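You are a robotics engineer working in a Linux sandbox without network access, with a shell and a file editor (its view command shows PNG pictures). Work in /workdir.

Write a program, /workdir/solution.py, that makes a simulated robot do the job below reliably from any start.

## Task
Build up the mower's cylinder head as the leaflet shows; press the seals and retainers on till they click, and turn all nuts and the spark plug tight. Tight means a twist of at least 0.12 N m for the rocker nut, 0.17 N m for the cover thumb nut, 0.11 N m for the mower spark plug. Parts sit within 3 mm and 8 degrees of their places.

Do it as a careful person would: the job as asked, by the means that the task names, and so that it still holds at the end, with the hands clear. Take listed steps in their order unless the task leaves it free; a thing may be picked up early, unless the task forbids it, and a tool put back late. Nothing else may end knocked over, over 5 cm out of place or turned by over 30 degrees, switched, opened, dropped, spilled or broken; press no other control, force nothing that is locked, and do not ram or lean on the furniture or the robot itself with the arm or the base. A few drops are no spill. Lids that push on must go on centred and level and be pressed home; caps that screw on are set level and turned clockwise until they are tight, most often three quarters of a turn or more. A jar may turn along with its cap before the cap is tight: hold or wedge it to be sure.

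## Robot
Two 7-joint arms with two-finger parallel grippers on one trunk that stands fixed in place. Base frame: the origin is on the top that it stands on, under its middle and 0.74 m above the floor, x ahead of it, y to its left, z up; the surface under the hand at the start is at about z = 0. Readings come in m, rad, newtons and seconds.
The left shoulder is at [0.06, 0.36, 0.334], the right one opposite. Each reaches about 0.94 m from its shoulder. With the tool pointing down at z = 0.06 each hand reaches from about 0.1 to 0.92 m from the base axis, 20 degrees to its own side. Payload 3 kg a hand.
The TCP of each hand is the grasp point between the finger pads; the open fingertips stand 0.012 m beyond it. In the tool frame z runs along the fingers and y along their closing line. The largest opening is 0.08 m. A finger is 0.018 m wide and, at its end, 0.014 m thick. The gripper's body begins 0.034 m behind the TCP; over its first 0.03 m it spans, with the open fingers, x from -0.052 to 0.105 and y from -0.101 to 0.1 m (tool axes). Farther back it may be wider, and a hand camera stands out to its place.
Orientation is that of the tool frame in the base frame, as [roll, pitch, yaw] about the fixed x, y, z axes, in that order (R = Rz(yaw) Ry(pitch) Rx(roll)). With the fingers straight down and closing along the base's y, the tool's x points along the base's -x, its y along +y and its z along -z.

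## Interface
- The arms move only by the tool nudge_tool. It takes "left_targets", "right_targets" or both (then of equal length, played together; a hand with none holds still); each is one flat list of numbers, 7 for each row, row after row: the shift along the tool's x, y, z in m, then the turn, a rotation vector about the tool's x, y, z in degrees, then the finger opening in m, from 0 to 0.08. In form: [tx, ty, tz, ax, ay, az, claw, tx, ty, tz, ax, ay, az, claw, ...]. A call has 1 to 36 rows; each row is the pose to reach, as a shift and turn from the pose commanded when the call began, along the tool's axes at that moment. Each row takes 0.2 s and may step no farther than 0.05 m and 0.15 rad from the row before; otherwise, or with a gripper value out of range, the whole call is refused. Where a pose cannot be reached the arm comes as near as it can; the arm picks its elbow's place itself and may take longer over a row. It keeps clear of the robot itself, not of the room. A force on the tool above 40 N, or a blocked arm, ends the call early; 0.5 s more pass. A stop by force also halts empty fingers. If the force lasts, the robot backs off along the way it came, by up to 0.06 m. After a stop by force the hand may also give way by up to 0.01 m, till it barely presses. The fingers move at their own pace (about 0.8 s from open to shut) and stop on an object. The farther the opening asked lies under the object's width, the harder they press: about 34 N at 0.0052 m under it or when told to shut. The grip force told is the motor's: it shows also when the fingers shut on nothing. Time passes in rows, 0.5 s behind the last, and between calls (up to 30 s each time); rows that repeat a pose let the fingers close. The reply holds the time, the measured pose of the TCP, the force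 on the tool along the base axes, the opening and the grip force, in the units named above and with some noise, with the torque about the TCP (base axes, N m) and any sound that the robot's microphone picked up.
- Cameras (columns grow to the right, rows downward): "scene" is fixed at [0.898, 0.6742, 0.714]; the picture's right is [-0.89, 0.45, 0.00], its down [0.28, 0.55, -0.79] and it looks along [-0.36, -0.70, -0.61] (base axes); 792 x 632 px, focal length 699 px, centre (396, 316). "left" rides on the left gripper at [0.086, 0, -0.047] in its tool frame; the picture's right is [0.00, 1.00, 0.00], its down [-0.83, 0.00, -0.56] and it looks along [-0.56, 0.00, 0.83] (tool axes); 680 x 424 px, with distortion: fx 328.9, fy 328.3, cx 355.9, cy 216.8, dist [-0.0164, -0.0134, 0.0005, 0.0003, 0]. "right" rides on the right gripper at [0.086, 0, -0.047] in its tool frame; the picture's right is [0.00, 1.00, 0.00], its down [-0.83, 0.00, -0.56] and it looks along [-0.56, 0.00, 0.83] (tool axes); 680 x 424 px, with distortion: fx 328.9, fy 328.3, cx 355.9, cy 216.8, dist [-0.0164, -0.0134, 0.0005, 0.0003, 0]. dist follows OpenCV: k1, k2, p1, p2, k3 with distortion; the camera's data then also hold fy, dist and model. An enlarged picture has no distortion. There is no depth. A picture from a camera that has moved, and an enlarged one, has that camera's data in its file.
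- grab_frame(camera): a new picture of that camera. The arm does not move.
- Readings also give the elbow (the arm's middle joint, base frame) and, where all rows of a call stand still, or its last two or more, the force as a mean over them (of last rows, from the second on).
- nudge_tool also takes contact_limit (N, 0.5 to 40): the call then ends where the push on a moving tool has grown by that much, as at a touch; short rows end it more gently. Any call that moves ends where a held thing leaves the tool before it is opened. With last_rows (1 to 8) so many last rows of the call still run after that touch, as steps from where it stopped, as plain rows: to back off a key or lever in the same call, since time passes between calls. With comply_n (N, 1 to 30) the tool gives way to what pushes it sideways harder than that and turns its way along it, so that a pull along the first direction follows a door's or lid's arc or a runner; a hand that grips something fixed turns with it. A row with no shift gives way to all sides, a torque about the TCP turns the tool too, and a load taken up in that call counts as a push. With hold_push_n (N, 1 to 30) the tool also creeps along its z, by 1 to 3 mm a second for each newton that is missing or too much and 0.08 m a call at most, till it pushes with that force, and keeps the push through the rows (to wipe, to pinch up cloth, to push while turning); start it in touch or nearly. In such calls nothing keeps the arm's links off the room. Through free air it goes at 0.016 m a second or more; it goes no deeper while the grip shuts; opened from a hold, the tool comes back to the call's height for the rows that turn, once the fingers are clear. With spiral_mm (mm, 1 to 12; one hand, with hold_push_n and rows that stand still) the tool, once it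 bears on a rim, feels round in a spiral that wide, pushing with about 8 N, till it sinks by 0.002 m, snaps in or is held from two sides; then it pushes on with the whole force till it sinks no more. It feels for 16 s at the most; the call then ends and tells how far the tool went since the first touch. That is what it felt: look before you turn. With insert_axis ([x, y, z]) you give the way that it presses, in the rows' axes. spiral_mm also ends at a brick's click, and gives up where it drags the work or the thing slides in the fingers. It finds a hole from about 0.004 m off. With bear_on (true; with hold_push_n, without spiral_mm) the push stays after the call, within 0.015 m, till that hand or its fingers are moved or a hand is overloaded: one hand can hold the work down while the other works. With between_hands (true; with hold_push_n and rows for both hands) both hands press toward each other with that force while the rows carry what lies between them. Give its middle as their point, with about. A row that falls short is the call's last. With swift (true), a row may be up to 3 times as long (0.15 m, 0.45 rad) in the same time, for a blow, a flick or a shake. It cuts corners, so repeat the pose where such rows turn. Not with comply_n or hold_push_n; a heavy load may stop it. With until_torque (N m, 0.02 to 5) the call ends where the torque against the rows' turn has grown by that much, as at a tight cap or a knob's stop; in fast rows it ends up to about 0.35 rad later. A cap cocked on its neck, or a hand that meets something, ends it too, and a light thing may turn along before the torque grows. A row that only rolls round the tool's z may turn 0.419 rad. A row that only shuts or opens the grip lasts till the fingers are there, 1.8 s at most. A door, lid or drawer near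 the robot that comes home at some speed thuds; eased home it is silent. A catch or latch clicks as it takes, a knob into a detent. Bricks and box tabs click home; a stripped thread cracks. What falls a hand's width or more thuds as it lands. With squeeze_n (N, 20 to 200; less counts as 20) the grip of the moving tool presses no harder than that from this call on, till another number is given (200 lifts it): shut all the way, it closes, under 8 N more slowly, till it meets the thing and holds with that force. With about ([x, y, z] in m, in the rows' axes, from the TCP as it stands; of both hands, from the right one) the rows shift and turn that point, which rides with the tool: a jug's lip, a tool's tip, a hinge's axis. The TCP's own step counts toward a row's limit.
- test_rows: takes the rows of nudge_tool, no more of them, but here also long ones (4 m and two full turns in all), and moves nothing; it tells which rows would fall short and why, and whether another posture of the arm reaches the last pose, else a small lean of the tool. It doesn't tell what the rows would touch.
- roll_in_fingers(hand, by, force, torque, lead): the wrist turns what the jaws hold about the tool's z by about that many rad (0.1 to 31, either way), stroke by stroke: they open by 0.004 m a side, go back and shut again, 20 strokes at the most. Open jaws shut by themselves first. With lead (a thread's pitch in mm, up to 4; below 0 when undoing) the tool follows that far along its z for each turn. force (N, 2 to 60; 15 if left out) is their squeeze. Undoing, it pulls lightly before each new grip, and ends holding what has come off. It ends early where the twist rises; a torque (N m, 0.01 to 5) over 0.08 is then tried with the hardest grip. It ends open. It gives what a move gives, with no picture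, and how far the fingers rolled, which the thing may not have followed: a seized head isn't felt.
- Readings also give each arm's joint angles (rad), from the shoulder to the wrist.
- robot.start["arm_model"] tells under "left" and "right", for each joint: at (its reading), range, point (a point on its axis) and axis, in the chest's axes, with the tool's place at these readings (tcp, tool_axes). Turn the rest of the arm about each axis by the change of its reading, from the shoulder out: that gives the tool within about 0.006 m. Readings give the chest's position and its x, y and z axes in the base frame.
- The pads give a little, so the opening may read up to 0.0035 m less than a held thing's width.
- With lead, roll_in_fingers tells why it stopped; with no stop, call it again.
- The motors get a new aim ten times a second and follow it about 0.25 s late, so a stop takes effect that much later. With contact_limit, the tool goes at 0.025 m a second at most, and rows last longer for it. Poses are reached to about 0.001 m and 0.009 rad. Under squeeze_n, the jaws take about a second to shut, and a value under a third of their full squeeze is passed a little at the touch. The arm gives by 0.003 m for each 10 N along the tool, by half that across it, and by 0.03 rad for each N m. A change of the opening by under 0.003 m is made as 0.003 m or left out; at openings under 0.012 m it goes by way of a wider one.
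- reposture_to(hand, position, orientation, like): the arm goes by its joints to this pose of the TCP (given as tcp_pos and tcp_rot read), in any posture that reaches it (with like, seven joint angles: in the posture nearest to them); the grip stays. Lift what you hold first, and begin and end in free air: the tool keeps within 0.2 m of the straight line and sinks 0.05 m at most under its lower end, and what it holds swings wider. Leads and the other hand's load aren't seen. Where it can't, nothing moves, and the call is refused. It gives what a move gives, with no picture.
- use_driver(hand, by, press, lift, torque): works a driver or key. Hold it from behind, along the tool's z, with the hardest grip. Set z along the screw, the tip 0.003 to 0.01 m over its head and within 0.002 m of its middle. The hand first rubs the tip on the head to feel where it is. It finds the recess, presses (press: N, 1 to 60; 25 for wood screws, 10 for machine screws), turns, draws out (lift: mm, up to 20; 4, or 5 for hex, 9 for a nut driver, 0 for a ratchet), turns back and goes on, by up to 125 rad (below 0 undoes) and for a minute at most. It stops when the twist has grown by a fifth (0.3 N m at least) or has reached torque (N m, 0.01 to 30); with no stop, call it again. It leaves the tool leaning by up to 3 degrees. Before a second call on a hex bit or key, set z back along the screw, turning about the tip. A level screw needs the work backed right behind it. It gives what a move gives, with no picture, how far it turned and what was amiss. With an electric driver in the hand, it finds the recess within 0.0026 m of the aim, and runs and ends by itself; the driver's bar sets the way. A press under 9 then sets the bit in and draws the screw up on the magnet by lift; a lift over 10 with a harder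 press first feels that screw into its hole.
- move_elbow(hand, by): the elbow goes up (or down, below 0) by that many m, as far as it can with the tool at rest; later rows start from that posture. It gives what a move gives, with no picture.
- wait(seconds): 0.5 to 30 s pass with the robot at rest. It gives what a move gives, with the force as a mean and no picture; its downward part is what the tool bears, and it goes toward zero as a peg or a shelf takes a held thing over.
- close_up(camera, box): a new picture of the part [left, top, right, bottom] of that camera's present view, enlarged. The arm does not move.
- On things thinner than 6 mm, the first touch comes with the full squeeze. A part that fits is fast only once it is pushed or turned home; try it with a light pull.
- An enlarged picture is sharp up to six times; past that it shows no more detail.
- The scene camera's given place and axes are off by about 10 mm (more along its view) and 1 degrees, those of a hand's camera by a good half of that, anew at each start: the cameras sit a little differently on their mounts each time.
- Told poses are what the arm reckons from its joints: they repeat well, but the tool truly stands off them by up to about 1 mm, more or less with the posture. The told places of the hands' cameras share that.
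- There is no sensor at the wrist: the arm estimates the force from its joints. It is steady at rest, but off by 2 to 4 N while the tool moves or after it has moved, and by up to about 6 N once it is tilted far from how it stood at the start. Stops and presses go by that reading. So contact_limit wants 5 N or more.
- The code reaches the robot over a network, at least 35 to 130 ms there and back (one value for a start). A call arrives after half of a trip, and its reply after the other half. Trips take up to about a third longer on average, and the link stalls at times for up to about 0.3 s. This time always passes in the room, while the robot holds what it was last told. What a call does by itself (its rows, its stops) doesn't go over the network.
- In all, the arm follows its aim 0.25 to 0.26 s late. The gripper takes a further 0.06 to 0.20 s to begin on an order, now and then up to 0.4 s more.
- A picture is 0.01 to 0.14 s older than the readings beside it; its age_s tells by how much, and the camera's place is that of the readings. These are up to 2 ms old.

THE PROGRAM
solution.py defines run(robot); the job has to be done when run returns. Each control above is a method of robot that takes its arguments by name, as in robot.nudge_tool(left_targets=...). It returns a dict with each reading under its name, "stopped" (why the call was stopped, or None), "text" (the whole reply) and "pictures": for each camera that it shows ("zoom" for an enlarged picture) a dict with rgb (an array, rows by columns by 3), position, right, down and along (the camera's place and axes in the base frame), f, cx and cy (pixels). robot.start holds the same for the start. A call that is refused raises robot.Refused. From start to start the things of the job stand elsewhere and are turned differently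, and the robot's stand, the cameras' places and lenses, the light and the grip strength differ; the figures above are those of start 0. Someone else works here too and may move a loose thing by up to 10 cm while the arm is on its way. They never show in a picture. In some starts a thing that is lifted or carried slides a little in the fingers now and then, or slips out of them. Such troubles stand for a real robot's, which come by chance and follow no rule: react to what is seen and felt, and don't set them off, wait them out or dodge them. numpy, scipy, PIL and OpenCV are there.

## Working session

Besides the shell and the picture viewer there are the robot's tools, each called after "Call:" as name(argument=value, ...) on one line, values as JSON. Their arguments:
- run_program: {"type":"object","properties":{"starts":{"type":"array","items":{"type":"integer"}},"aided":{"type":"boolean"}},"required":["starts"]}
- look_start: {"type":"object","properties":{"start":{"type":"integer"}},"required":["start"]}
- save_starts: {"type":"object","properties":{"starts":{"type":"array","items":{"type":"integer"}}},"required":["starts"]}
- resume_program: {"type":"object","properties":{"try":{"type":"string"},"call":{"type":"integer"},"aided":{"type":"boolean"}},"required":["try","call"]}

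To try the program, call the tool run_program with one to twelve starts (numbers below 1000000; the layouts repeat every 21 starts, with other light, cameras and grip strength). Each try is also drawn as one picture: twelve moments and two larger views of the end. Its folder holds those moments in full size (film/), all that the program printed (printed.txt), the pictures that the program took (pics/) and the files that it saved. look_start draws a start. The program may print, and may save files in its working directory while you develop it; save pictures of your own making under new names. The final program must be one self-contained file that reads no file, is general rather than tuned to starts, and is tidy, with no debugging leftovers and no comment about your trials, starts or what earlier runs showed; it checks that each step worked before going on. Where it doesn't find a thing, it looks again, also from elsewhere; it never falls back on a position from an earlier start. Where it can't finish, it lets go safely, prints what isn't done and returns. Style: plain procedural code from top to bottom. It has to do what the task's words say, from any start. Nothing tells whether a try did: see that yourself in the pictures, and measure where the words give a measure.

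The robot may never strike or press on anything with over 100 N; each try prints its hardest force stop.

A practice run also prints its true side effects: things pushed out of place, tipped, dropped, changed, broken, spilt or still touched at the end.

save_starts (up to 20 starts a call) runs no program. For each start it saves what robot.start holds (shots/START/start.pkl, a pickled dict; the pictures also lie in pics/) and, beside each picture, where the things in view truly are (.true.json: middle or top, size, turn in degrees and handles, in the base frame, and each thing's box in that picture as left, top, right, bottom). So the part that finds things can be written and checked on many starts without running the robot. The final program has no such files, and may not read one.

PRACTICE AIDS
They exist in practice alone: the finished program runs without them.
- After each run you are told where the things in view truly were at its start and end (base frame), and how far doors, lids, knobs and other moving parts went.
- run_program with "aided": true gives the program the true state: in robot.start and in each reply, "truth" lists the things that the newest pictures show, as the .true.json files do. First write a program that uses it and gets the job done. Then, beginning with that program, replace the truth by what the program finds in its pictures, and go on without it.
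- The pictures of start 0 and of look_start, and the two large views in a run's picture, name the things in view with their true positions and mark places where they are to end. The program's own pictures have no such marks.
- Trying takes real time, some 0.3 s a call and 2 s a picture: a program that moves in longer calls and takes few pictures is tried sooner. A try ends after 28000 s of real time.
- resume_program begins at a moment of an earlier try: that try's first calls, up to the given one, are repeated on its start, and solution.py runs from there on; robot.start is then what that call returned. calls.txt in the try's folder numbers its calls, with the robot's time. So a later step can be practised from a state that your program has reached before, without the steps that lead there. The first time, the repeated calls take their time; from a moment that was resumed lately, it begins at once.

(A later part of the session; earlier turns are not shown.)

```bash
cd /workdir; cat src/c_vision.py src/d_survey.py
```

```text
# ---------------------------------------------------------------- pictures and outlines

def camera_pose(shot):
    frame = np.eye(4)
    frame[:3, :3] = Rotation.from_matrix(np.array([shot['right'], shot['down'], shot['along']]).T).as_matrix()
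    frame[:3, 3] = np.multiply(shot['position'], 1000)
    return frame


def eye_of(shot):
    return shot['tool'] @ state['mount'][shot['hand']]


def project(shot, points, eye=None):
    seen = apply(inv(eye_of(shot) if eye is None else eye), points)
    x, y = seen[..., 0] / np.maximum(seen[..., 2], 1), seen[..., 1] / np.maximum(seen[..., 2], 1)
    k1, k2, p1, p2, k3 = shot.get('dist', np.zeros(5))
    r = np.minimum(x * x + y * y, 2)
    gain = 1 + r * (k1 + r * (k2 + r * k3))
    x, y = x * gain + 2 * p1 * x * y + p2 * (r + 2 * x * x), y * gain + p1 * (r + 2 * y * y) + 2 * p2 * x * y
    return np.stack([shot['f'] * x + shot['cx'], shot.get('fy', shot['f']) * y + shot['cy']], -1) - 0.5


def picture(hand, points=None):
    """A picture from a hand's camera, enlarged so that the points fill it if there are any."""
    if points is None:
        shot = act('grab_frame', camera=hand)['pictures'][hand]
    else:
        lens = dict(state['lens'][hand], hand=hand, tool=tcp(hand))
        size = np.array(lens['rgb'].shape[1::-1], float)
        seen = np.clip(project(lens, points), 0, size)
        half = size / 2 * np.clip(((seen.max(0) - seen.min(0)) / size).max(), 1 / 6, 1)
        middle = np.clip((seen.max(0) + seen.min(0)) / 2, half, size - half)
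        corners = np.clip([middle - half, middle + half], 0, size)
        shot = act('close_up', camera=hand, box=corners.ravel().tolist())['pictures']['zoom']
    shot = dict(shot, hand=hand, opening=width(hand), tool=camera_pose(shot) @ inv(state['told mount'][hand]))
    shot['call'] = state['robot'].n  #dev
    shot['smooth'] = cv2.GaussianBlur(shot['rgb'].astype(np.float32), (0, 0), 1.0)
    return shot


def around(kind, frame, margin):
    """The corners of a box round a thing."""
    pieces = solids(SHAPES[kind])
    points = np.vstack([piece['points'] for piece in pieces])
    low = [*points.min(0), min(piece['bottom'] for piece in pieces)]
    high = [*points.max(0), max(piece['top'] for piece in pieces)]
    ends = zip(np.subtract(low, margin), np.add(high, margin))
    return apply(frame, np.stack(np.meshgrid(*ends), -1).reshape(-1, 3))


def outline(shot, kind, frame, others=()):
    """The edges of a thing that a picture should show: points, directions and weights in its frame."""
    eye = place_of(eye_of(shot))
    local = apply(inv(frame), eye)
    found = []
    for piece in SHAPES[kind]:
        points, normals, edges = piece['points'], piece['normals'], piece['edges']
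        facing = ((local[:2] - points) * normals).sum(1)
        near = facing > 0
        along = at_height(normals[:, ::-1] * [-1, 1], 0)
        length = norm(np.roll(points, 1, 0) - np.roll(points, -1, 0), axis=1) / 2
        above = local[2] > piece['top']
        if edges == 'hole':
            rim = np.where(near[:, None], at_height(points, piece['top']),
                           at_height(piece['far_points'], piece['far_top']))
            found.append((rim, along, 2 * length * above, at_height(points, piece['top'])))
            continue
        top, bottom = piece['top'] - piece['bevel'], piece['bottom']
        if edges in ('outline', 'top'):
            shown = (near != above) | (above and edges == 'top' and not piece['bevel'])
            found.append((at_height(points, top), along, length * shown, at_height(points, piece['top'])))
        if edges == 'outline':
            rim = at_height(points, bottom)
            found.append((rim, along, length * (near != (local[2] < bottom)), rim))
        if edges in ('outline', 'sides') and top - bottom > 4:
            count = int((top - bottom) // 2)
            for i in np.flatnonzero(near != np.roll(near, 1)):
                graze = points[i if abs(facing[i]) < abs(facing[i - 1]) else i - 1]
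                wall = at_height(np.tile(graze, (count, 1)), np.linspace(bottom + 1, top - 1, count))
                slant = norm(local[:2] - graze) / norm(local - wall[0])
                found.append((wall, np.tile([0, 0, 1], (count, 1)), np.full(count, 2 * slant), wall))
    points, along, weights, tests = (np.concatenate(column) for column in zip(*found))
    keep = weights > 0
    points, along, weights, tests = points[keep], along[keep], weights[keep], apply(frame, tests[keep])
    pixels = project(shot, apply(frame, points))
    keep = (pixels > 4).all(1) & (pixels < np.array(shot['rgb'].shape[1::-1]) - 5).all(1)
    blockers = [(SHAPES[kind], frame), (fingers(shot['opening']), shot['tool'])]
    for shape, where in blockers + [(SHAPES[thing['kind']], thing['pose']) for thing in others]:
        keep[keep] = ~hidden(tests[keep], eye, shape, where)
    return points[keep], along[keep], weights[keep]


def drawn(shot, frame, points, along):
    """Where outline points lie in a picture, and the normals of the outline there."""
    pixels = project(shot, apply(frame, points))
    tangent = project(shot, apply(frame, points + 0.1 * along)) - pixels
    return pixels, tangent[:, ::-1] * [1, -1] / (norm(tangent, axis=1, keepdims=True) + 1e-9)


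def edge_field(shot):
    """For each pixel the doubled direction of its edge, as a complex number no longer than one."""
    if 'field' not in shot:
        slope = sum(cv2.Sobel(shot['smooth'], cv2.CV_32F, *axis) * unit for axis, unit in (((1, 0), 1), ((0, 1), 1j))) / 8
        power = (np.abs(slope) ** 2).sum(2)
        shot['grain'] = float(np.sqrt(np.median(power)))
        shot['field'] = ((slope ** 2).sum(2) / (power + np.sqrt(power) * 5 + (2 * shot['grain'] + 0.7) ** 2)).astype(np.complex64)
    return shot['field']


def slide(shot, pixels, normals, weights, span):
    """The shift in the picture at which an outline lies best on edges, and how well."""
    span = int(span)
    field = np.pad(edge_field(shot), span)
    score = np.zeros((2 * span + 1,) * 2, np.float32)
    wanted = (normals[:, 0] - 1j * normals[:, 1]) ** 2 * weights / (weights.sum() + 1e-9)
    for (u, v), direction in zip(pixels.round().astype(int), wanted.astype(np.complex64)):
        score += (field[v:v + 2 * span + 1, u:u + 2 * span + 1] * direction).real
    score = cv2.GaussianBlur(score, (0, 0), 0.8)
    v, u = np.unravel_index(score.argmax(), score.shape)
    return np.array([u - span, v - span]), score[v, u]


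def nearest_edges(shot, pixels, normals, reach):
    """The distance along each normal to the edge that suits best, and how far that can be trusted."""
    edge_field(shot)
    steps = np.arange(-reach - 2, reach + 2.01, 0.5)
    profile = 0
    for aside in (-1.5, 0, 1.5):
        spots = ((pixels + aside * normals[:, ::-1] * [-1, 1])[:, None] + steps[:, None] * normals[:, None])
        profile = profile + cv2.remap(shot['smooth'], spots.astype(np.float32), None, cv2.INTER_LINEAR,
                                      borderMode=cv2.BORDER_REPLICATE) / 3
    slope, steps = norm(profile[:, 4:] - profile[:, :-4], axis=2) / 2, steps[2:-2]
    peak = np.pad((slope[:, 1:-1] >= slope[:, :-2]) & (slope[:, 1:-1] > slope[:, 2:]), ((0, 0), (1, 1)))
    best = np.clip((slope * peak * np.exp(-0.5 * (steps / reach) ** 2)).argmax(1), 1, len(steps) - 2)
    rows = np.arange(len(best))
    before, top, after = (slope[rows, best + k] for k in (-1, 0, 1))
    offsets = steps[best] + 0.25 * np.clip((before - after) / np.minimum(before - 2 * top + after, -1e-6), -1, 1)
    return offsets, np.clip(top / (shot['grain'] + 0.5) - 1, 0, 1) * peak[rows, best]


def pixel_scale(shot, frame):
    """Pixels for each mm at a pose."""
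    return shot['f'] / max(apply(inv(eye_of(shot)), place_of(frame))[2], 30)


def fit(shots, kind, guess, spread, search=0, pivot=None, others=(), mount_spread=(0,) * 6):
    """Lays a thing's outline on the edges in the pictures. Gives its pose and the share that is matched.

    spread is the doubt about the guess along and about the axes of pivot, search the distance
    within which the outline is first looked for. With mount_spread the camera is fitted as well.
    """
    hand = shots[0]['hand']
    pivot = guess if pivot is None else pivot
    body, mount = inv(pivot) @ guess, state['mount'][hand]
    spread = np.array([*spread, *mount_spread], float)
    free = np.flatnonzero(spread)
    change = np.zeros(12)
    frame, match = guess, 0.0
    for round_number, reach in enumerate((8, 6, 4, 3, 2.5, 2.5)):
        slopes, misses, trusts, matched, total = [], [], [], 0, 0
        for shot in shots:
            points, along, weights = outline(shot, kind, frame, others)
            if len(points) < 6:
                continue
            pixels, normals = drawn(shot, frame, points, along)
            shift = np.zeros(2)
            if search and round_number == 0:
                shift = slide(shot, pixels, normals, weights, min(search * pixel_scale(shot, frame), 110) + 2)[0]
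            offsets, trust = nearest_edges(shot, pixels + shift, normals, reach)
            columns = []
            for index in free:
                probe = change + 0.01 * (np.arange(12) == index)
                moved = project(shot, apply(pivot @ small(probe) @ body, points), shot['tool'] @ mount @ small(probe[6:]))
                columns.append(((moved - pixels) * normals).sum(1) / 0.01 * spread[index])
            slopes.append(np.stack(columns, 1))
            misses.append(offsets + normals @ shift)
            trusts.append(trust * weights * 30 / weights.sum())
            aligned = (edge_field(shot)[tuple(pixels.round().astype(int)[:, ::-1].T)]
                       * (normals[:, 0] - 1j * normals[:, 1]) ** 2).real > 0.08
            matched += (weights * aligned * (trust > 0) * (np.abs(offsets) < 2)).sum()
            total += weights.sum()
        if not slopes:
            return guess, 0.0
        slopes, misses, trusts = np.vstack(slopes), np.concatenate(misses), np.concatenate(trusts)
        step = np.zeros(len(free))
        widest = max(reach / 2, np.abs(misses).mean())
        for softness in np.geomspace(widest, max(0.7, reach / 6), 8):
            weighted = slopes.T * trusts / (1 + ((misses - slopes @ step) / softness) ** 2)
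            step = np.linalg.solve(weighted @ slopes + np.eye(len(free)), weighted @ misses - change[free] / spread[free])
        change[free] += step * spread[free]
        frame, match = pivot @ small(change) @ body, matched / total
        state['mount'][hand] = mount @ small(change[6:])
    return frame, match


def best_yaw(shot, kind, frame, turns, search):
    """The pose among some turns about the vertical whose outline lies best on edges."""
    scores = []
    for turn in turns:
        turned = pose(*place_of(frame), turn) @ pose(*-place_of(frame)) @ frame
        points, along, weights = outline(shot, kind, turned)
        score = slide(shot, *drawn(shot, turned, points, along), weights, search * pixel_scale(shot, frame) + 2)[1]
        scores.append((score, turn, turned))
    return max(scores, key=lambda entry: entry[:2])[2]


# ---------------------------------------------------------------- finding things

# How things look from above: colour, the height of their foot over the table, the turns to try.
LOOKS = {
    'head': ('grey', DECK, range(-40, 41, 5)),
    'cover': ('neutral', 0, range(-90, 90, 10)),
    'gasket': ('warm', 16, range(-90, 90, 10)),
    'rack': ('warm', 0, range(-90, 90, 10)),
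    'plate': ('warm', 0, range(-90, 90, 15)),
    'rocker': ('red', 0, range(-180, 180, 15)),
    'spring': ('blue', 0, [0]),
    'retainer': ('warm', 0, [0]),
    'thumb nut': ('neutral', 0, [0]),
    'rocker nut': ('neutral', 0, [0]),
    'seal': ('green', 0, [0]),
}
ROUND = ('spring', 'retainer', 'thumb nut', 'rocker nut', 'seal')
SOCKETS = [('pushrod', -49.5, 8), ('pushrod', -8.7, 8), ('plug', 44.3, 26)]  # along the rack, and foot height


def begin(robot):
    state.clear()
    state.update(robot.start, robot=robot, things=[], fitted=[], fixed=[], head={}, sockets=list(SOCKETS))
    state['lens'] = {hand: robot.start['pictures'][hand] for hand in HANDS}
    state['opening'] = {hand: min(80, width(hand)) for hand in HANDS}
    state['told mount'] = {hand: inv(tcp(hand)) @ camera_pose(state['lens'][hand]) for hand in HANDS}
    state['mount'] = dict(state['told mount'])


def aim(hand, target, distance, yaw, tilt):
    """The tool pose from which the camera looks at a point."""
    turned = tool(yaw=yaw, tilt=tilt)
    return pose(*(target - apply(turned @ state['mount'][hand], [0, 0, distance]))) @ turned


def look_down(hand, x, y, height, tilt=28):
    """Brings the camera over a spot, or as near to it as the arm reaches."""
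    turned = tool(tilt=tilt)
    goal = pose(*([x, y, height] - place_of(turned @ state['mount'][hand]))) @ turned
    while stretch(hand, goal) > 745:
        inward = shoulder(hand)[:2] - place_of(goal)[:2]
        goal = pose(*(10 * inward / norm(inward))) @ goal
    travel(hand, goal, 80, height=min(230, goal[2, 3]))


def table_height(hand):
    return state['head'][hand][2, 3] - DECK if hand in state['head'] else 0.0


def tints(shot):
    """Red against green, green against blue and brightness of each pixel, less those of the table."""
    red, green, blue = np.moveaxis(np.log(shot['smooth'] + 4), 2, 0)
    tint = np.dstack([red - green, green - blue, (red + green + blue) / 3])
    spots = np.mgrid[330:680:6, -480:480:6, 0:1].reshape(3, -1).T
    pixels = project(shot, spots).round().astype(int)
    pixels = pixels[(pixels >= 0).all(1) & (pixels < tint.shape[1::-1]).all(1)]
    samples = tint[pixels[:, 1], pixels[:, 0]]
    return tint - np.median(samples, 0).astype(np.float32)


def coloured(shot, colour):
    """How surely each pixel is of a colour, from 0 to 1."""
    if colour in shot:
        return shot[colour]
    tint = shot['tint'] = shot['tint'] if 'tint' in shot else tints(shot)
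    hue, spread, least, most = {'blue': (-127, 30, 0.4, 9), 'green': (160, 30, 0.25, 9), 'red': (0, 25, 0.3, 9),
                                'warm': (78, 30, 0.15, 9)}.get(colour, (-135, 35, 0.09, 0.4))
    strength = np.hypot(tint[..., 0], tint[..., 1])
    sure = np.abs(wrap(np.degrees(np.arctan2(tint[..., 1], tint[..., 0])) - hue)) < spread
    if colour == 'grey':
        sure &= tint[..., 2] > -0.2
    shot[colour] = (sure * (strength < most) * np.clip(2 * strength / least - 1.5, 0, 1)).astype(np.float32)
    return shot[colour]


def stencil(kind, turn, cell):
    """A filter that answers to a thing's upper face in its colour with another colour round it."""
    points = apply(pose(yaw=turn), at_height(SHAPES[kind][0]['points'], 0))[:, :2] / cell
    half = int(np.abs(points).max() + 9 / cell) + 2
    face = np.zeros((2 * half + 1,) * 2, np.uint8)
    cv2.fillConvexPoly(face, ((points[:, ::-1] + half) * 16).round().astype(np.int32), 1, shift=4)
    away = cv2.distanceTransform(1 - face, cv2.DIST_L2, 3) * cell
    band = (away > 2.5) & (away < 8)
    return (face / face.sum() - band / band.sum()).astype(np.float32)


def candidates(shot, kind, reach):
    """Poses under the camera at which a picture has a patch like the thing, the best first."""
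    colour, foot, turns = LOOKS[kind]
    foot += table_height(shot['hand'])
    face = SHAPES[kind][0]
    size = np.abs(face['points']).max()
    cell = 1.0 if size < 20 else 2.0 if size < 50 else 3.0
    steps = np.arange(-reach - size, reach + size, cell)
    xs, ys = place_of(eye_of(shot))[:2, None] + steps
    height = foot + (face['top'] if face['top'] - face['bottom'] < 20 else 0.7 * face['top'])
    spots = np.stack(np.meshgrid(xs, ys, [height], indexing='ij'), -1)[:, :, 0]
    patch = cv2.remap(coloured(shot, colour), project(shot, spots).astype(np.float32), None, cv2.INTER_LINEAR)
    answers = np.array([cv2.filter2D(patch, -1, stencil(kind, turn, cell)) for turn in turns])
    score, found = answers.max(0), []
    while score.max() > 0.3 and len(found) < 12:
        i, j = np.unravel_index(score.argmax(), score.shape)
        if np.hypot(steps[i], steps[j]) < reach:
            found.append(pose(xs[i], ys[j], foot, turns[answers[:, i, j].argmax()]))
        cv2.circle(score, (int(j), int(i)), int(1.2 * size / cell), 0, -1)
    return found


def silhouette(shot, pieces, frame):
    mask = np.zeros(shot['rgb'].shape[:2], np.uint8)
    for piece in pieces:
        rims = np.vstack([at_height(piece['points'], piece[z]) for z in ('top', 'bottom')])
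        pixels = np.clip(project(shot, apply(frame, rims)), -2000, 2000)
        cv2.fillConvexPoly(mask, cv2.convexHull((pixels * 16).astype(np.int32)), 1, shift=4)
    return mask


def centre_on_colour(shot, kind, frame, search):
    """Shifts a thing to where its colour fills its outline best and stays out of the band round it."""
    scale = pixel_scale(shot, frame)
    body = silhouette(shot, SHAPES[kind][:1], frame)
    away = cv2.distanceTransform(1 - silhouette(shot, solids(SHAPES[kind]), frame), cv2.DIST_L2, 3) / scale
    band = (away > 1) & (away < 7)
    if not body.any() or not band.any():
        return frame, 0.0
    u, v, wide, high = cv2.boundingRect(band.astype(np.uint8) | body)
    kernel = (body / body.sum() - band / band.sum()).astype(np.float32)[v:v + high, u:u + wide]
    span = int(search * scale)
    patch = np.pad(coloured(shot, LOOKS[kind][0]), span)[v:v + high + 2 * span, u:u + wide + 2 * span]
    _, likeness, _, best = cv2.minMaxLoc(cv2.matchTemplate(patch, kernel, cv2.TM_CCORR))
    pixels = project(shot, apply(frame, [0, 0, SHAPES[kind][0]['top']]) + np.eye(3) * [1, 1, 0])
    shift = np.linalg.solve((pixels[:2] - pixels[2]).T, np.subtract(best, span))
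    return pose(*shift) @ frame, likeness


def in_view(shot, frame, things, itself=None):
    """Whether a picture has a free view of a small thing at a pose."""
    points = apply(frame, at_height(box(-9, 9, -9, 9), 14))
    pixels, eye = project(shot, points), place_of(eye_of(shot))
    blockers = [(fingers(shot['opening']), shot['tool'])] + [(SHAPES[t['kind']], t['pose']) for t in things if t is not itself]
    return ((pixels > 12).all() and (pixels < np.array(shot['rgb'].shape[1::-1]) - 12).all()
            and not any(hidden(points, eye, shape, where).sum() > 1 for shape, where in blockers))


def fixtures(hand):
    """The head with what is fitted to it, and the other things that stay where they are."""
    head = state['head'][hand]
    return ([dict(kind='head', pose=head)] + state['fixed']
            + [dict(kind=kind, pose=head @ seat) for kind, seat in state['fitted']])


def obstacles(hand, *apart):
    return [thing for thing in fixtures(hand) + state['things'] if not any(thing is other for other in apart)]


def distance(one, other):
    return norm(place_of(one['pose'])[:2] - place_of(other['pose'])[:2])


def room(frame, things):
    """How far the middle of a thing's foot is from other things."""
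    return clearance(place_of(frame)[None] + [0, 0, 2], things)


def recognise(shot, kind, guess, others):
    """The thing that a picture from above shows near a guess, with a measure of how sure that is."""
    turns = range(-12, 13, 4) if len(LOOKS[kind][2]) > 1 else [0]
    frame, likeness = max((centre_on_colour(shot, kind, guess @ pose(yaw=turn), 18) for turn in turns),
                          key=lambda entry: entry[1])
    frame, match = fit([shot], kind, frame, (1.5, 1.5, 0, 0, 0, 3 * (len(turns) > 1)), others=others)
    if kind == 'rack':
        plug = pose(0, *SOCKETS[-1][1:])
        frame = max((frame, frame @ pose(yaw=180)), key=lambda rack: np.sum(
            shot['tint'][..., 2] * silhouette(shot, SHAPES['plug'], rack @ plug)))
    return dict(kind=kind, pose=frame, sure=likeness * match)


def belongings(thing):
    """What goes with a thing: the rack's load and the gasket's board."""
    if thing['kind'] == 'rack':
        return [dict(kind=socket[0], pose=thing['pose'] @ pose(0, *socket[1:]), socket=socket)
                for socket in state['sockets']]
    if thing['kind'] == 'gasket':
        return [dict(kind='board', pose=raised(thing['pose'], -LOOKS['gasket'][1]))]
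    return []


def scan(shots):
    """Renews the list of loose things wherever the pictures look down on the table."""
    fixed = fixtures(shots[0]['hand'])
    pool = []
    for thing in (thing for thing in state['things'] if thing['kind'] in LOOKS):
        views = [shot for shot in shots if in_view(shot, thing['pose'], fixed + state['things'], thing)]
        faces = [coloured(shot, LOOKS[thing['kind']][0])[silhouette(shot, SHAPES[thing['kind']][:1], thing['pose']) > 0]
                 for shot in views]
        if not views or max(face.mean() for face in faces) > 0.3:
            pool.append(dict(thing, sure=min(thing['sure'], 0.5)))
    things = []
    for kinds in (('cover', 'gasket', 'rack'), ('plate', 'rocker'), ROUND):
        known = fixed + things
        rivals = [thing for thing in pool if thing['kind'] in kinds]
        for shot in shots:
            for kind in (kind for kind in kinds if kind in state['wanted']):
                for guess in candidates(shot, kind, 0.62 * eye_of(shot)[2, 3]):
                    if guess[0, 3] < 720 and in_view(shot, guess, known) and room(guess, known) > 0:
                        rivals.append(recognise(shot, kind, guess, known))
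        for thing in sorted(rivals, key=lambda rival: -rival['sure']):
            if thing['sure'] > 0.33 and room(thing['pose'], fixed + things) > 5:
                things += [thing] + belongings(thing)
    state['things'] = things
    note('scan', ' '.join('%s(%.0f,%.0f)' % (t['kind'], *t['pose'][:2, 3]) for t in things))  #dev


def find_head():
    """Looks down from high up until the head is seen. Gives its pose and that picture."""
    for x, y in ((430, 0), (480, 150), (480, -100)):
        look_down('left', x, y, 500, 32)
        shot = picture('left')
        fits = [fit([shot], 'head', guess, (8, 8, 0, 0, 0, 4), 8) for guess in candidates(shot, 'head', 260)[:2]]
        head, match = max(fits, key=lambda entry: entry[1], default=(None, 0))
        note('head', match)  #dev
        if match > 0.5:
            return head, shot
    raise Trouble('the cylinder head is not to be seen')


def calibrate(hand, head):
    """Views the head from all round, to learn where it is for this arm and how the camera sits."""
    marks = apply(head, np.vstack([at_height(HEXAGON, 0) * 1.25, [(110, 0, -25)], at_height(box(-30, 0, -30, 30), 50)]))
    shots = []
    for reach, yaw, tilt in ((260, 0, 34), (185, 0, 0), (190, 45, 10), (185, -50, 3), (230, -100, 20), (185, -150, 5)):
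        travel(hand, aim(hand, place_of(head) + [10, 0, 0], reach, yaw * SIDE[hand], tilt), 80, height=200)
        act('wait', seconds=0.5)
        shots.append(picture(hand, marks))
    for search in (15, 3):
        head, match = fit(shots, 'head', head, (10, 10, 5, 0, 0, 3), search, mount_spread=(5, 5, 5, 0.7, 0.7, 0.7))
    note('calibrated', hand, head[:3, 3], yaw_of(head), match)  #dev
    if match < 0.6:
        raise Trouble('the head could not be measured with the %s camera' % hand)
    state['head'][hand] = head


def find_leaflet(shot):
    """The leaflet stands behind the head, leaning back."""
    foot = state['head']['left'] @ pose(-120, 0, -DECK)
    foot[1, 3] = 0
    frame = best_yaw(shot, 'leaflet', foot @ pose(pitch=63), range(-16, 17, 2), 90)
    frame = fit([shot], 'leaflet', frame, (40, 40, 0, 0, 0, 0), 90, pivot=foot)[0]
    frame, match = fit([shot], 'leaflet', frame, (5, 5, 0, 0, 2, 2), pivot=pose(*place_of(frame), yaw_of(frame)))
    note('leaflet', frame[:3, 3], yaw_of(frame), match)  #dev
    return dict(kind='leaflet', pose=frame)


def overview(hand, shift=0):
    """Pictures of one arm's half of the table."""
    use(hand)
    shots = []
    for x, y in ((380, 290), (540, 230)):
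        look_down(hand, x + abs(shift) / 2, state['head'][hand][1, 3] + (y + shift) * SIDE[hand], 440)
        shots.append(picture(hand))
    return shots


def survey():
    """Measures the head with both arms and lists the things on the table."""
    use('left')
    head, first = find_head()
    shots = []
    for hand in ('right', 'left'):
        use(hand)
        calibrate(hand, head)
        shots += overview(hand)
    state['fixed'].append(find_leaflet(first))
    scan(shots)
```

```bash
cd /workdir; cat src/e_fetch.py src/f_fit.py
```

```text
# ---------------------------------------------------------------- taking parts

# grip: height of the TCP over the part's foot. width: what the jaws read on it. The others are heights
# of the foot over the deck: where it can first touch, where the hand gets it, and where it belongs.
PARTS = {
    'seal': dict(grip=16, width=13.8, entry=44, rest=8, seat=6),
    'spring': dict(grip=30, width=24, entry=44, rest=0, seat=0),
    'retainer': dict(grip=16, width=23.5, entry=44, rest=28, seat=27),
    'plate': dict(grip=25, width=5.3, entry=61, rest=6.5, seat=0),
    'pushrod': dict(grip=90, width=5.3, entry=3, rest=-50.5, seat=-50.5),
    'rocker': dict(grip=17, width=20.6, entry=61, rest=39, seat=39),
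    'rocker nut': dict(grip=17.5, width=16.8, entry=61, rest=60, seat=54),
    'gasket': dict(grip=12.5, width=10.9, entry=20, rest=23, seat=0),
    'cover': dict(grip=93, width=25.2, entry=69, rest=4, seat=4),
    'thumb nut': dict(grip=34, width=21.3, entry=17, rest=14.5, seat=8),
    'plug': dict(grip=48, width=11.9, entry=-24.6, rest=-29.3, seat=-35.3),
}
TURNED = ('plate', 'rocker', 'gasket', 'cover')  # parts whose turn about the vertical matters
PLUG_TILT = 35  # the hand leans away from the cover while it holds the plug


def grips(kind, awkward):
    """Tool poses in a part's frame, each with a cost. Awkward ones only serve to move it aside."""
    height = PARTS[kind]['grip']
    if kind == 'gasket':
        return [(tool(54 * strip, along, height, 90 * s), abs(along) / 4 + 2 * (strip != s))
                for strip in BOTH for s in BOTH for along in ((0, 12, -12, 24, -24) if awkward else (0,))]
    yaws = (0, 180) if kind in ('plate', 'rocker') else range(-180, 180, 10)
    if kind == 'plate' and not awkward:
        return [(tool(4, 0, height, yaw), 0) for yaw in yaws]  # off the middle, to pass the posts
    if kind == 'cover' and not awkward:
        return [(tool(z=height, yaw=yaw), abs(abs(yaw) - 90) / 10) for yaw in yaws]
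    if not awkward:
        return [(tool(z=height, yaw=yaw, tilt=PLUG_TILT * (kind == 'plug')), 0) for yaw in yaws]
    return [(tool(z=height - 7 + rise, yaw=yaw, tilt=tilt) @ pose(aside, 0, -7), abs(tilt) / 8 + abs(aside) + rise)
            for yaw in yaws for tilt in (0, 15, -15, 30, -30, 45) for aside in (0, 4, -4) for rise in (0, 2, 4)]


def gripper_room(frame, opening, things):
    """How far the open gripper at a pose stays from things; nothing if it would be on the table."""
    points = apply(frame, np.vstack([skin(fingers(opening)), PALM]))
    return clearance(points, things) * (points[:, 2].min() > 1)


def plan_grip(hand, thing, awkward=False, apart=()):
    """The best way to take a thing: the tool's pose in its frame and the opening, or None."""
    kind, frame = thing['kind'], thing['pose']
    others = [other for other in obstacles(hand, thing, *apart)
              if (distance(other, thing) < 320 or other['kind'] == 'leaflet')
              and not (other['kind'] == 'board' and kind == 'gasket')]
    options = [(cost + abs(wrist_roll(hand, frame @ grip)) / 60, grip) for grip, cost in grips(kind, awkward)
               if reachable(hand, frame @ grip)]
    best, least = None, np.inf
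    for cost, grip in sorted(options, key=lambda option: option[0]):
        for margin, extra in ((13, 0), (7, 3)):
            if cost + extra < least:
                opening = PARTS[kind]['width'] + margin
                gap = gripper_room(frame @ grip, opening, others)
                if gap > (1.5 if awkward else 2.5) and cost + extra + max(0, 9 - gap) < least:
                    best, least = (grip, opening), cost + extra + max(0, 9 - gap)
    return best


def within_reach(hand, thing):
    return stretch(hand, tool(*place_of(thing['pose']) + [0, 0, PARTS[thing['kind']]['grip']])) < 775


def forget(thing):
    state['things'] = [other for other in state['things'] if other is not thing]


def look_at(hand, thing):
    """Looks at a thing from straight above. Gives it with its exact pose, or None if it is not there."""
    kind = thing['kind']
    use(hand)
    look_down(hand, *place_of(thing['pose'])[:2] + [35 * ('socket' in thing), 0], 330)
    scan([picture(hand)])
    near = [other for other in state['things'] if other['kind'] == kind and distance(other, thing) < 30]
    if not near:
        return None
    thing = min(near, key=lambda other: distance(other, thing))
    shot = picture(hand, around(kind, thing['pose'], 12))
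    spread = (2, 2, 0.3, *[1.5 * ('socket' in thing)] * 2, 3 * (kind in TURNED))
    fits = [fit([shot], kind, thing['pose'] @ pose(yaw=turn), spread, 6, others=obstacles(hand, thing))
            for turn in ((0, 180) if kind in ('plate', 'rocker') else (0,))]
    frame, match = max(fits, key=lambda entry: entry[1])
    seen('above', shot, kind, frame, match, obstacles(hand, thing), thing['pose'], [f[1] for f in fits])  #dev
    if match < 0.4:
        forget(thing)
        return None
    thing.update(pose=frame, shot=shot, spread=spread)
    return thing


def carrying_height(kind):
    """A height of the TCP at which a part clears the head and all that is on it."""
    covered = any(fitted == 'cover' for fitted, _ in state['fitted'])
    return DECK + (101 if covered else 69) + PARTS[kind]['grip'] + 18


def check_grip(hand, kind):
    if abs(width(hand) - PARTS[kind]['width']) > 2.6:
        raise Trouble('the %s is not in the hand' % kind)


def take(hand, thing, grip, opening):
    """Takes a thing that was just looked at and lifts it. Gives its pose in the tool frame."""
    kind, frame, others = thing['kind'], thing['pose'], obstacles(hand, thing)
    travel(hand, raised(frame @ grip, 50), opening, carrying_height('thumb nut'))
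    shot = picture(hand, around(kind, frame, 10))
    if in_view(shot, frame, others) or 'socket' in thing:
        there, match = fit([shot], kind, frame, thing['spread'], 4, others=others)
        seen('before', shot, kind, there, match, others, frame)  #dev
        if match < 0.35 or norm(place_of(there) - place_of(frame)) > 4:
            raise Trouble('the %s is no longer where it was' % kind)
        frame = fit([thing['shot'], shot], kind, frame, np.add(thing['spread'], [0, 0, 1, 0, 0, 0]), 2, others=others)[0]
        note('both', place_of(frame) - place_of(thing['pose']), place_of(frame))  #dev
    goal = frame @ grip
    move(hand, raised(goal, 28))
    if feel(hand, goal, 8) and feel(hand, goal, 8):
        raise Trouble('something is in the way of the %s' % kind)
    settle(hand, goal)
    jaws(hand, 0)
    note('shut', kind, width(hand), state[hand + '_grasp_force'], place_of(inv(goal) @ tcp(hand)))  #dev
    check_grip(hand, kind)
    held = inv(tcp(hand)) @ frame
    held[1, 3] = inv(grip)[1, 3]
    if kind not in TURNED:
        held = held @ pose(yaw=yaw_of(grip))
    forget(thing)
    if 'socket' in thing:
        state['sockets'].remove(thing['socket'])
    state['fixed'] += [other for other in state['things'] if other['kind'] == 'board' and kind == 'gasket']
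    move(hand, raised(tcp(hand), 45), step=15)
    return look_in_hand(hand, kind, held)


def look_in_hand(hand, kind, held):
    """Measures how a part lies in the fingers."""
    check_grip(hand, kind)
    shot = picture(hand, around(kind, tcp(hand) @ held, 8))
    pivot = shot['tool'] @ pose(z=6)
    frame, match = fit([shot], kind, shot['tool'] @ held, (0.5, 0.5, 1, 0.5, 1.5, 1.5 * (kind in TURNED)), 3, pivot)
    seen('in hand', shot, kind, frame, match, (), shot['tool'] @ held, turn_of(inv(shot['tool'] @ held) @ frame))  #dev
    if match < 0.3:
        raise Trouble('the %s does not lie in the hand as it should' % kind)
    return inv(shot['tool']) @ frame


def free_place(hand, kind, held, next_hand, blocked):
    """A pose on the table near the hand where it can stand a part, with room to take it again."""
    things, body, here = obstacles(hand), skin(SHAPES[kind]), dict(pose=tcp(hand) @ held)
    spots = np.mgrid[380:606:25, -475:476:25].reshape(2, -1).T + [0, state['head'][hand][1, 3]]
    for x, y in sorted(spots, key=lambda spot: norm(spot - place_of(here['pose'])[:2])):
        for turn in (0, 45, -45, 90, -90):
            frame = pose(x, y, table_height(hand), yaw_of(here['pose']) + turn)
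            thing = dict(kind=kind, pose=frame)
            if (blocked and distance(thing, blocked) < distance(here, blocked) + 45
                    or not within_reach(next_hand, thing) or clearance(apply(frame, body), things) < 25):
                break
            if (reachable(hand, frame @ inv(held)) and gripper_room(raised(frame @ inv(held), 2), 40, things) > 12
                    and plan_grip(next_hand, thing)):
                return frame
    raise Trouble('there is no free place for the %s' % kind)


def put_down(hand, kind, held, next_hand, blocked=None):
    """Stands a part on the table, away from the thing that it blocked, and lets go of it."""
    frame = free_place(hand, kind, held, next_hand, blocked)
    note('put down', kind, place_of(frame))  #dev
    travel(hand, raised(frame, 12) @ inv(held), height=carrying_height(kind))
    feel(hand, raised(frame, -2) @ inv(held))
    jaws(hand, PARTS[kind]['width'] + 13)
    move(hand, raised(tcp(hand), 60))
    state['things'].append(dict(kind=kind, pose=frame, sure=0.5))


def movers(thing, hand):
    """The parts that it helps to move if a hand can't take a thing well, the best first."""
    near = [other for other in state['things'] if other is not thing and other['kind'] in PARTS and distance(other, thing) < 260]
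    near.sort(key=lambda other: distance(other, thing))
    yield from (other for other in near if plan_grip(hand, thing, apart=[other]))
    yield thing
    yield from (other for other in near if plan_grip(hand, thing, True, [other]))


def make_room(thing, next_hand):
    """Moves a part to where a hand can take it well, or else a part that is in its way."""
    for mover in (mover for mover in movers(thing, next_hand) if mover['kind'] not in ('gasket', 'pushrod', 'plug')):
        for hand in sorted(HANDS, key=lambda hand: -SIDE[hand] * mover['pose'][1, 3]):
            if plan_grip(hand, mover, True):
                note('make room', mover['kind'], hand)  #dev
                goal = (next_hand, None) if mover is thing else (hand, thing)
                mover = look_at(hand, mover)
                plan = mover and plan_grip(hand, mover, True)
                if plan:
                    put_down(hand, mover['kind'], take(hand, mover, *plan), *goal)
                return
    raise Trouble('there is no way to get hold of the %s' % thing['kind'])


def fetch(hand, kind):
    """Finds a part of a kind and takes it. Gives its pose in the tool frame."""
    shifts = [0, -130, 130]
    for _ in range(8):
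        known = [thing for thing in state['things'] if thing['kind'] == kind]
        if not known and not shifts:
            break
        if not known:
            shift = shifts.pop(0)
            scan(overview(other_hand(hand), shift) + overview(hand, shift))
            continue
        known.sort(key=lambda thing: (plan_grip(hand, thing) is None, -SIDE[hand] * thing['pose'][1, 3]))
        thing = look_at(hand, known[0]) if within_reach(hand, known[0]) else known[0]
        if thing is not None:
            plan = within_reach(hand, thing) and 'shot' in thing and plan_grip(hand, thing)
            if plan:
                note('plan', kind, yaw_of(thing['pose'] @ plan[0]), plan[1])  #dev
                return take(hand, thing, *plan)
            make_room(thing, hand)
    raise Trouble('no %s is to be found' % kind)


# ---------------------------------------------------------------- fitting parts

# In the leaflet's order: the part, the hand, its place on the head, and the tool's yaw there.
STEPS = (
    [(kind, 'left', -30, 26 * s, 0) for kind in ('seal', 'spring', 'retainer') for s in BOTH]
    + [('plate', 'left', 12, 0, 0)]
    + [(kind, 'left', u, 26 * s, 0) for kind, u in (('pushrod', 24), ('rocker', 0), ('rocker nut', 0)) for s in BOTH]
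    + [('gasket', 'right', 0, 0, 90), ('cover', 'right', 0, 0, 90), ('thumb nut', 'right', 0, -80, 90),
       ('thumb nut', 'left', 0, 80, -90), ('plug', 'left', 94, 0, 0)])

PRESSED = {'seal': 9, 'retainer': 12}  # the opening at which the fingertips bear on them

# Height of the TCP over the deck, turn of one stroke, opening between strokes, twist wanted in N m.
THREADS = {
    'rocker nut': dict(height=72.5, sweep=288, opening=26, twist=0.12),
    'thumb nut': dict(height=46, sweep=70, opening=29, twist=0.17),
    'plug': dict(height=18, sweep=84, opening=20, twist=0.11),
}
PITCH = 1.0


def foot_height(hand, held):
    return (inv(state['head'][hand]) @ tcp(hand) @ held)[2, 3]


def lower(hand, kind, held):
    """Lowers a part from over its place until it rests, feeling for the hole where it catches."""
    rest = PARTS[kind]['rest']
    for attempt in range(6):
        met = feel(hand, raised(tcp(hand), rest - 2 - foot_height(hand, held)))
        note('lowered', kind, foot_height(hand, held), met, state[hand + '_ft_force'])  #dev
        check_grip(hand, kind)
        if foot_height(hand, held) < rest + 2.2:
            return
        if attempt % 2:
            down = tcp(hand)[2, :3] * -1
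            before = tcp(hand)  #dev
            play_rows(hand, [[0] * 7] * 3, hold_push_n=8, spiral_mm=3, insert_axis=down.tolist())
            note('spiral', foot_height(hand, held), place_of(tcp(hand)) - place_of(before))  #dev
            if foot_height(hand, held) < rest + 2.2:
                return
    raise Trouble('the %s does not go down onto its place' % kind)


def press(hand, kind, seat):
    """Pushes a seal or a retainer down its stem with the fingertips until it clicks."""
    top = max(piece['top'] for piece in SHAPES[kind])
    over = seat @ tool(z=top + TIP + 8)
    for _ in range(3):
        move(hand, over)
        jaws(hand, PRESSED[kind])
        settle(hand, over)
        feel(hand, raised(over, -12))
        note('touch', kind, (inv(seat) @ tcp(hand))[2, 3] - top - TIP)  #dev
        for _ in range(14):
            reply = play_rows(hand, [[0, 0, 1.6, 0, 0, 0, PRESSED[kind]]] * 2)
            clicked = 'snap' in str(reply.get('heard'))
            if clicked or reply['stopped'] or state[hand + '_ft_force'][2] > 34:
                break
        note('pressed', clicked, (inv(seat) @ tcp(hand))[2, 3] - top - TIP, state[hand + '_ft_force'])  #dev
        move(hand, raised(over, 12), step=10)
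        if clicked:
            return
    raise Trouble('the %s did not click' % kind)


def start_thread(hand, kind, held, axis):
    """Turns a nut or the plug in the hand until a light pull shows that its thread has taken."""
    for attempt in range(3):
        start = tcp(hand)
        sweep = 96 if kind == 'rocker nut' else 35
        play(hand, [axis @ pose(yaw=-turn) @ inv(axis) @ start for turn in np.linspace(0, sweep, sweep // 8 + 2)[1:]])
        turned = tcp(hand)
        fast = feel(hand, raised(turned, 8), 7)
        note('pull', fast, place_of(tcp(hand)) - place_of(turned), state[hand + '_ft_force'])  #dev
        if fast:
            return
        settle(hand, raised(start, 5))
        lower(hand, kind, held)
    raise Trouble('the thread of the %s does not take' % kind)


def stroke_start(hand, kind, axis):
    """Where a stroke begins. The long ones on the rocker nuts use the wrist's whole range."""
    thread = THREADS[kind]
    middle = axis @ tool(z=thread['height'], tilt=PLUG_TILT * (kind == 'plug'))
    yaw = thread['sweep'] / 2 - wrist_roll(hand, middle) * (kind == 'rocker nut')
    return axis @ pose(yaw=yaw) @ inv(axis) @ middle


def stroke(hand, kind, axis, measure=False):
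    """Grips, turns clockwise, lets go and turns back. Can give the twist that the grip held at the end."""
    thread = THREADS[kind]
    tilt = PLUG_TILT * (kind == 'plug')
    settle(hand, stroke_start(hand, kind, axis), 0.7)
    sweep = thread['sweep']
    turns = np.linspace(0, sweep, int(np.ceil(sweep / (8.4 if tilt else 24))) + 1)
    down = np.array([np.sin(np.radians(tilt)) * -1, 0, np.cos(np.radians(tilt))])
    there = [[0, 0, 0, *(down * turn), 0] for turn in turns]
    back = [[0, 0, 0, *(down * turn), thread['opening']] for turn in turns[::-1]]
    if not measure:
        play_rows(hand, there + back)
        return 0.0
    play_rows(hand, there + there[-1:] * 3)
    wound, gripped = state[hand + '_moment'][2], width(hand)
    play_rows(hand, [[0, 0, 0, 0, 0, 0, thread['opening']]] * 3)
    twist = wound - state[hand + '_moment'][2]
    note('twist', twist, wound, gripped, state['robot'].truth(kind))  #dev
    play_rows(hand, [[0, 0, 0, *(down * (turn - sweep)), thread['opening']] for turn in turns[-2::-1]])
    return twist


def screw(hand, kind, axis):
    """Runs a nut or the plug down its thread."""
    thread, part = THREADS[kind], PARTS[kind]
    jaws(hand, thread['opening'])
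    start = stroke_start(hand, kind, axis)
    play(hand, line(tcp(hand), start, spin=wrist_roll(hand, start) - wrist_roll(hand, tcp(hand))))
    needed = (part['rest'] - part['seat']) / PITCH * 360 / thread['sweep']
    tight = 0
    for count in range(int(1.5 * needed) + 4):
        tight = tight + 1 if stroke(hand, kind, axis, count > 0.7 * needed) > 0.8 * thread['twist'] else 0
        if tight == 3:
            break
    note('screwed', kind, count, tight)  #dev


def confirm(hand, kind, seat):
    """Backs off and looks whether a part sits in its place."""
    settle(hand, raised(tcp(hand), 55), 2)
    shot = picture(hand, around(kind, seat, 12))
    frame, match = fit([shot], kind, seat, (0.7, 0.7, 3, 2, 2, 3 * (kind in TURNED)), 4, others=fixtures(hand))
    error = inv(seat) @ frame
    seen('seated', shot, kind, frame, match, fixtures(hand), seat, turn_of(error))  #dev
    return match > 0.35 and norm(place_of(error)) < 2.5 and norm(turn_of(error)) < 6


def fit_part(kind, hand, u, v, yaw):
    part = PARTS[kind]
    held = fetch(hand, kind)
    axis = state['head'][hand] @ pose(u, v, 0, yaw)
    turns = [0] if kind in ('plate', 'rocker') else [0, 180] if kind in TURNED else [yaw]
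    seat = min((state['head'][hand] @ pose(u, v, part['seat'], turn) for turn in turns),
               key=lambda seat: abs(wrap(yaw_of(seat @ inv(held)) - yaw_of(axis))))
    hover = raised(seat, part['entry'] + 3 - part['seat'])
    travel(hand, raised(hover, 10) @ inv(held), height=carrying_height(kind))
    held = look_in_hand(hand, kind, held)
    settle(hand, hover @ inv(held))
    note('hover', place_of(inv(hover) @ tcp(hand) @ held), place_of(held))  #dev
    if kind != 'gasket':
        lower(hand, kind, held)
    if kind in THREADS:
        start_thread(hand, kind, held, axis)
        screw(hand, kind, axis)
    else:
        jaws(hand, part['width'] + (13 if kind in ('gasket', 'cover') else 8.5))
    if kind in PRESSED:
        press(hand, kind, seat)
    good = confirm(hand, kind, seat)
    note('DONE' if good else 'DOUBT', kind, state['robot'].truth(kind))  #dev
    state['fitted'].append((kind, inv(state['head'][hand]) @ seat))


def let_go(hand):
    jaws(hand, min(80, width(hand) + 12))
    move(hand, raised(tcp(hand), max(0, 230 - tcp(hand)[2, 3])))


def run(robot):
    begin(robot)
    state['wanted'] = {'rack'} | {step[0] for step in STEPS}
    survey()
    for index, step in enumerate(STEPS):
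        state['wanted'] = {'rack'} | {later[0] for later in STEPS[index:]}
        note('STEP', *step)  #dev
        for _ in range(3):
            try:
                fit_part(*step)
                break
            except Trouble as trouble:
                note('TROUBLE', trouble, state['robot'].truth(step[0], True))  #dev
                picture(step[1])  #dev
                act('grab_frame', camera='scene')  #dev
                note('  truth', state['robot'].truth(step[0], True))  #dev
                for hand in HANDS:
                    let_go(hand)
                state['troubles'] = state.get('troubles', 0) + 1  #dev
                if state['troubles'] > 7: return  #dev
        else:
            print('Not done:', step[0])
    for hand in HANDS:
        park(hand)
```

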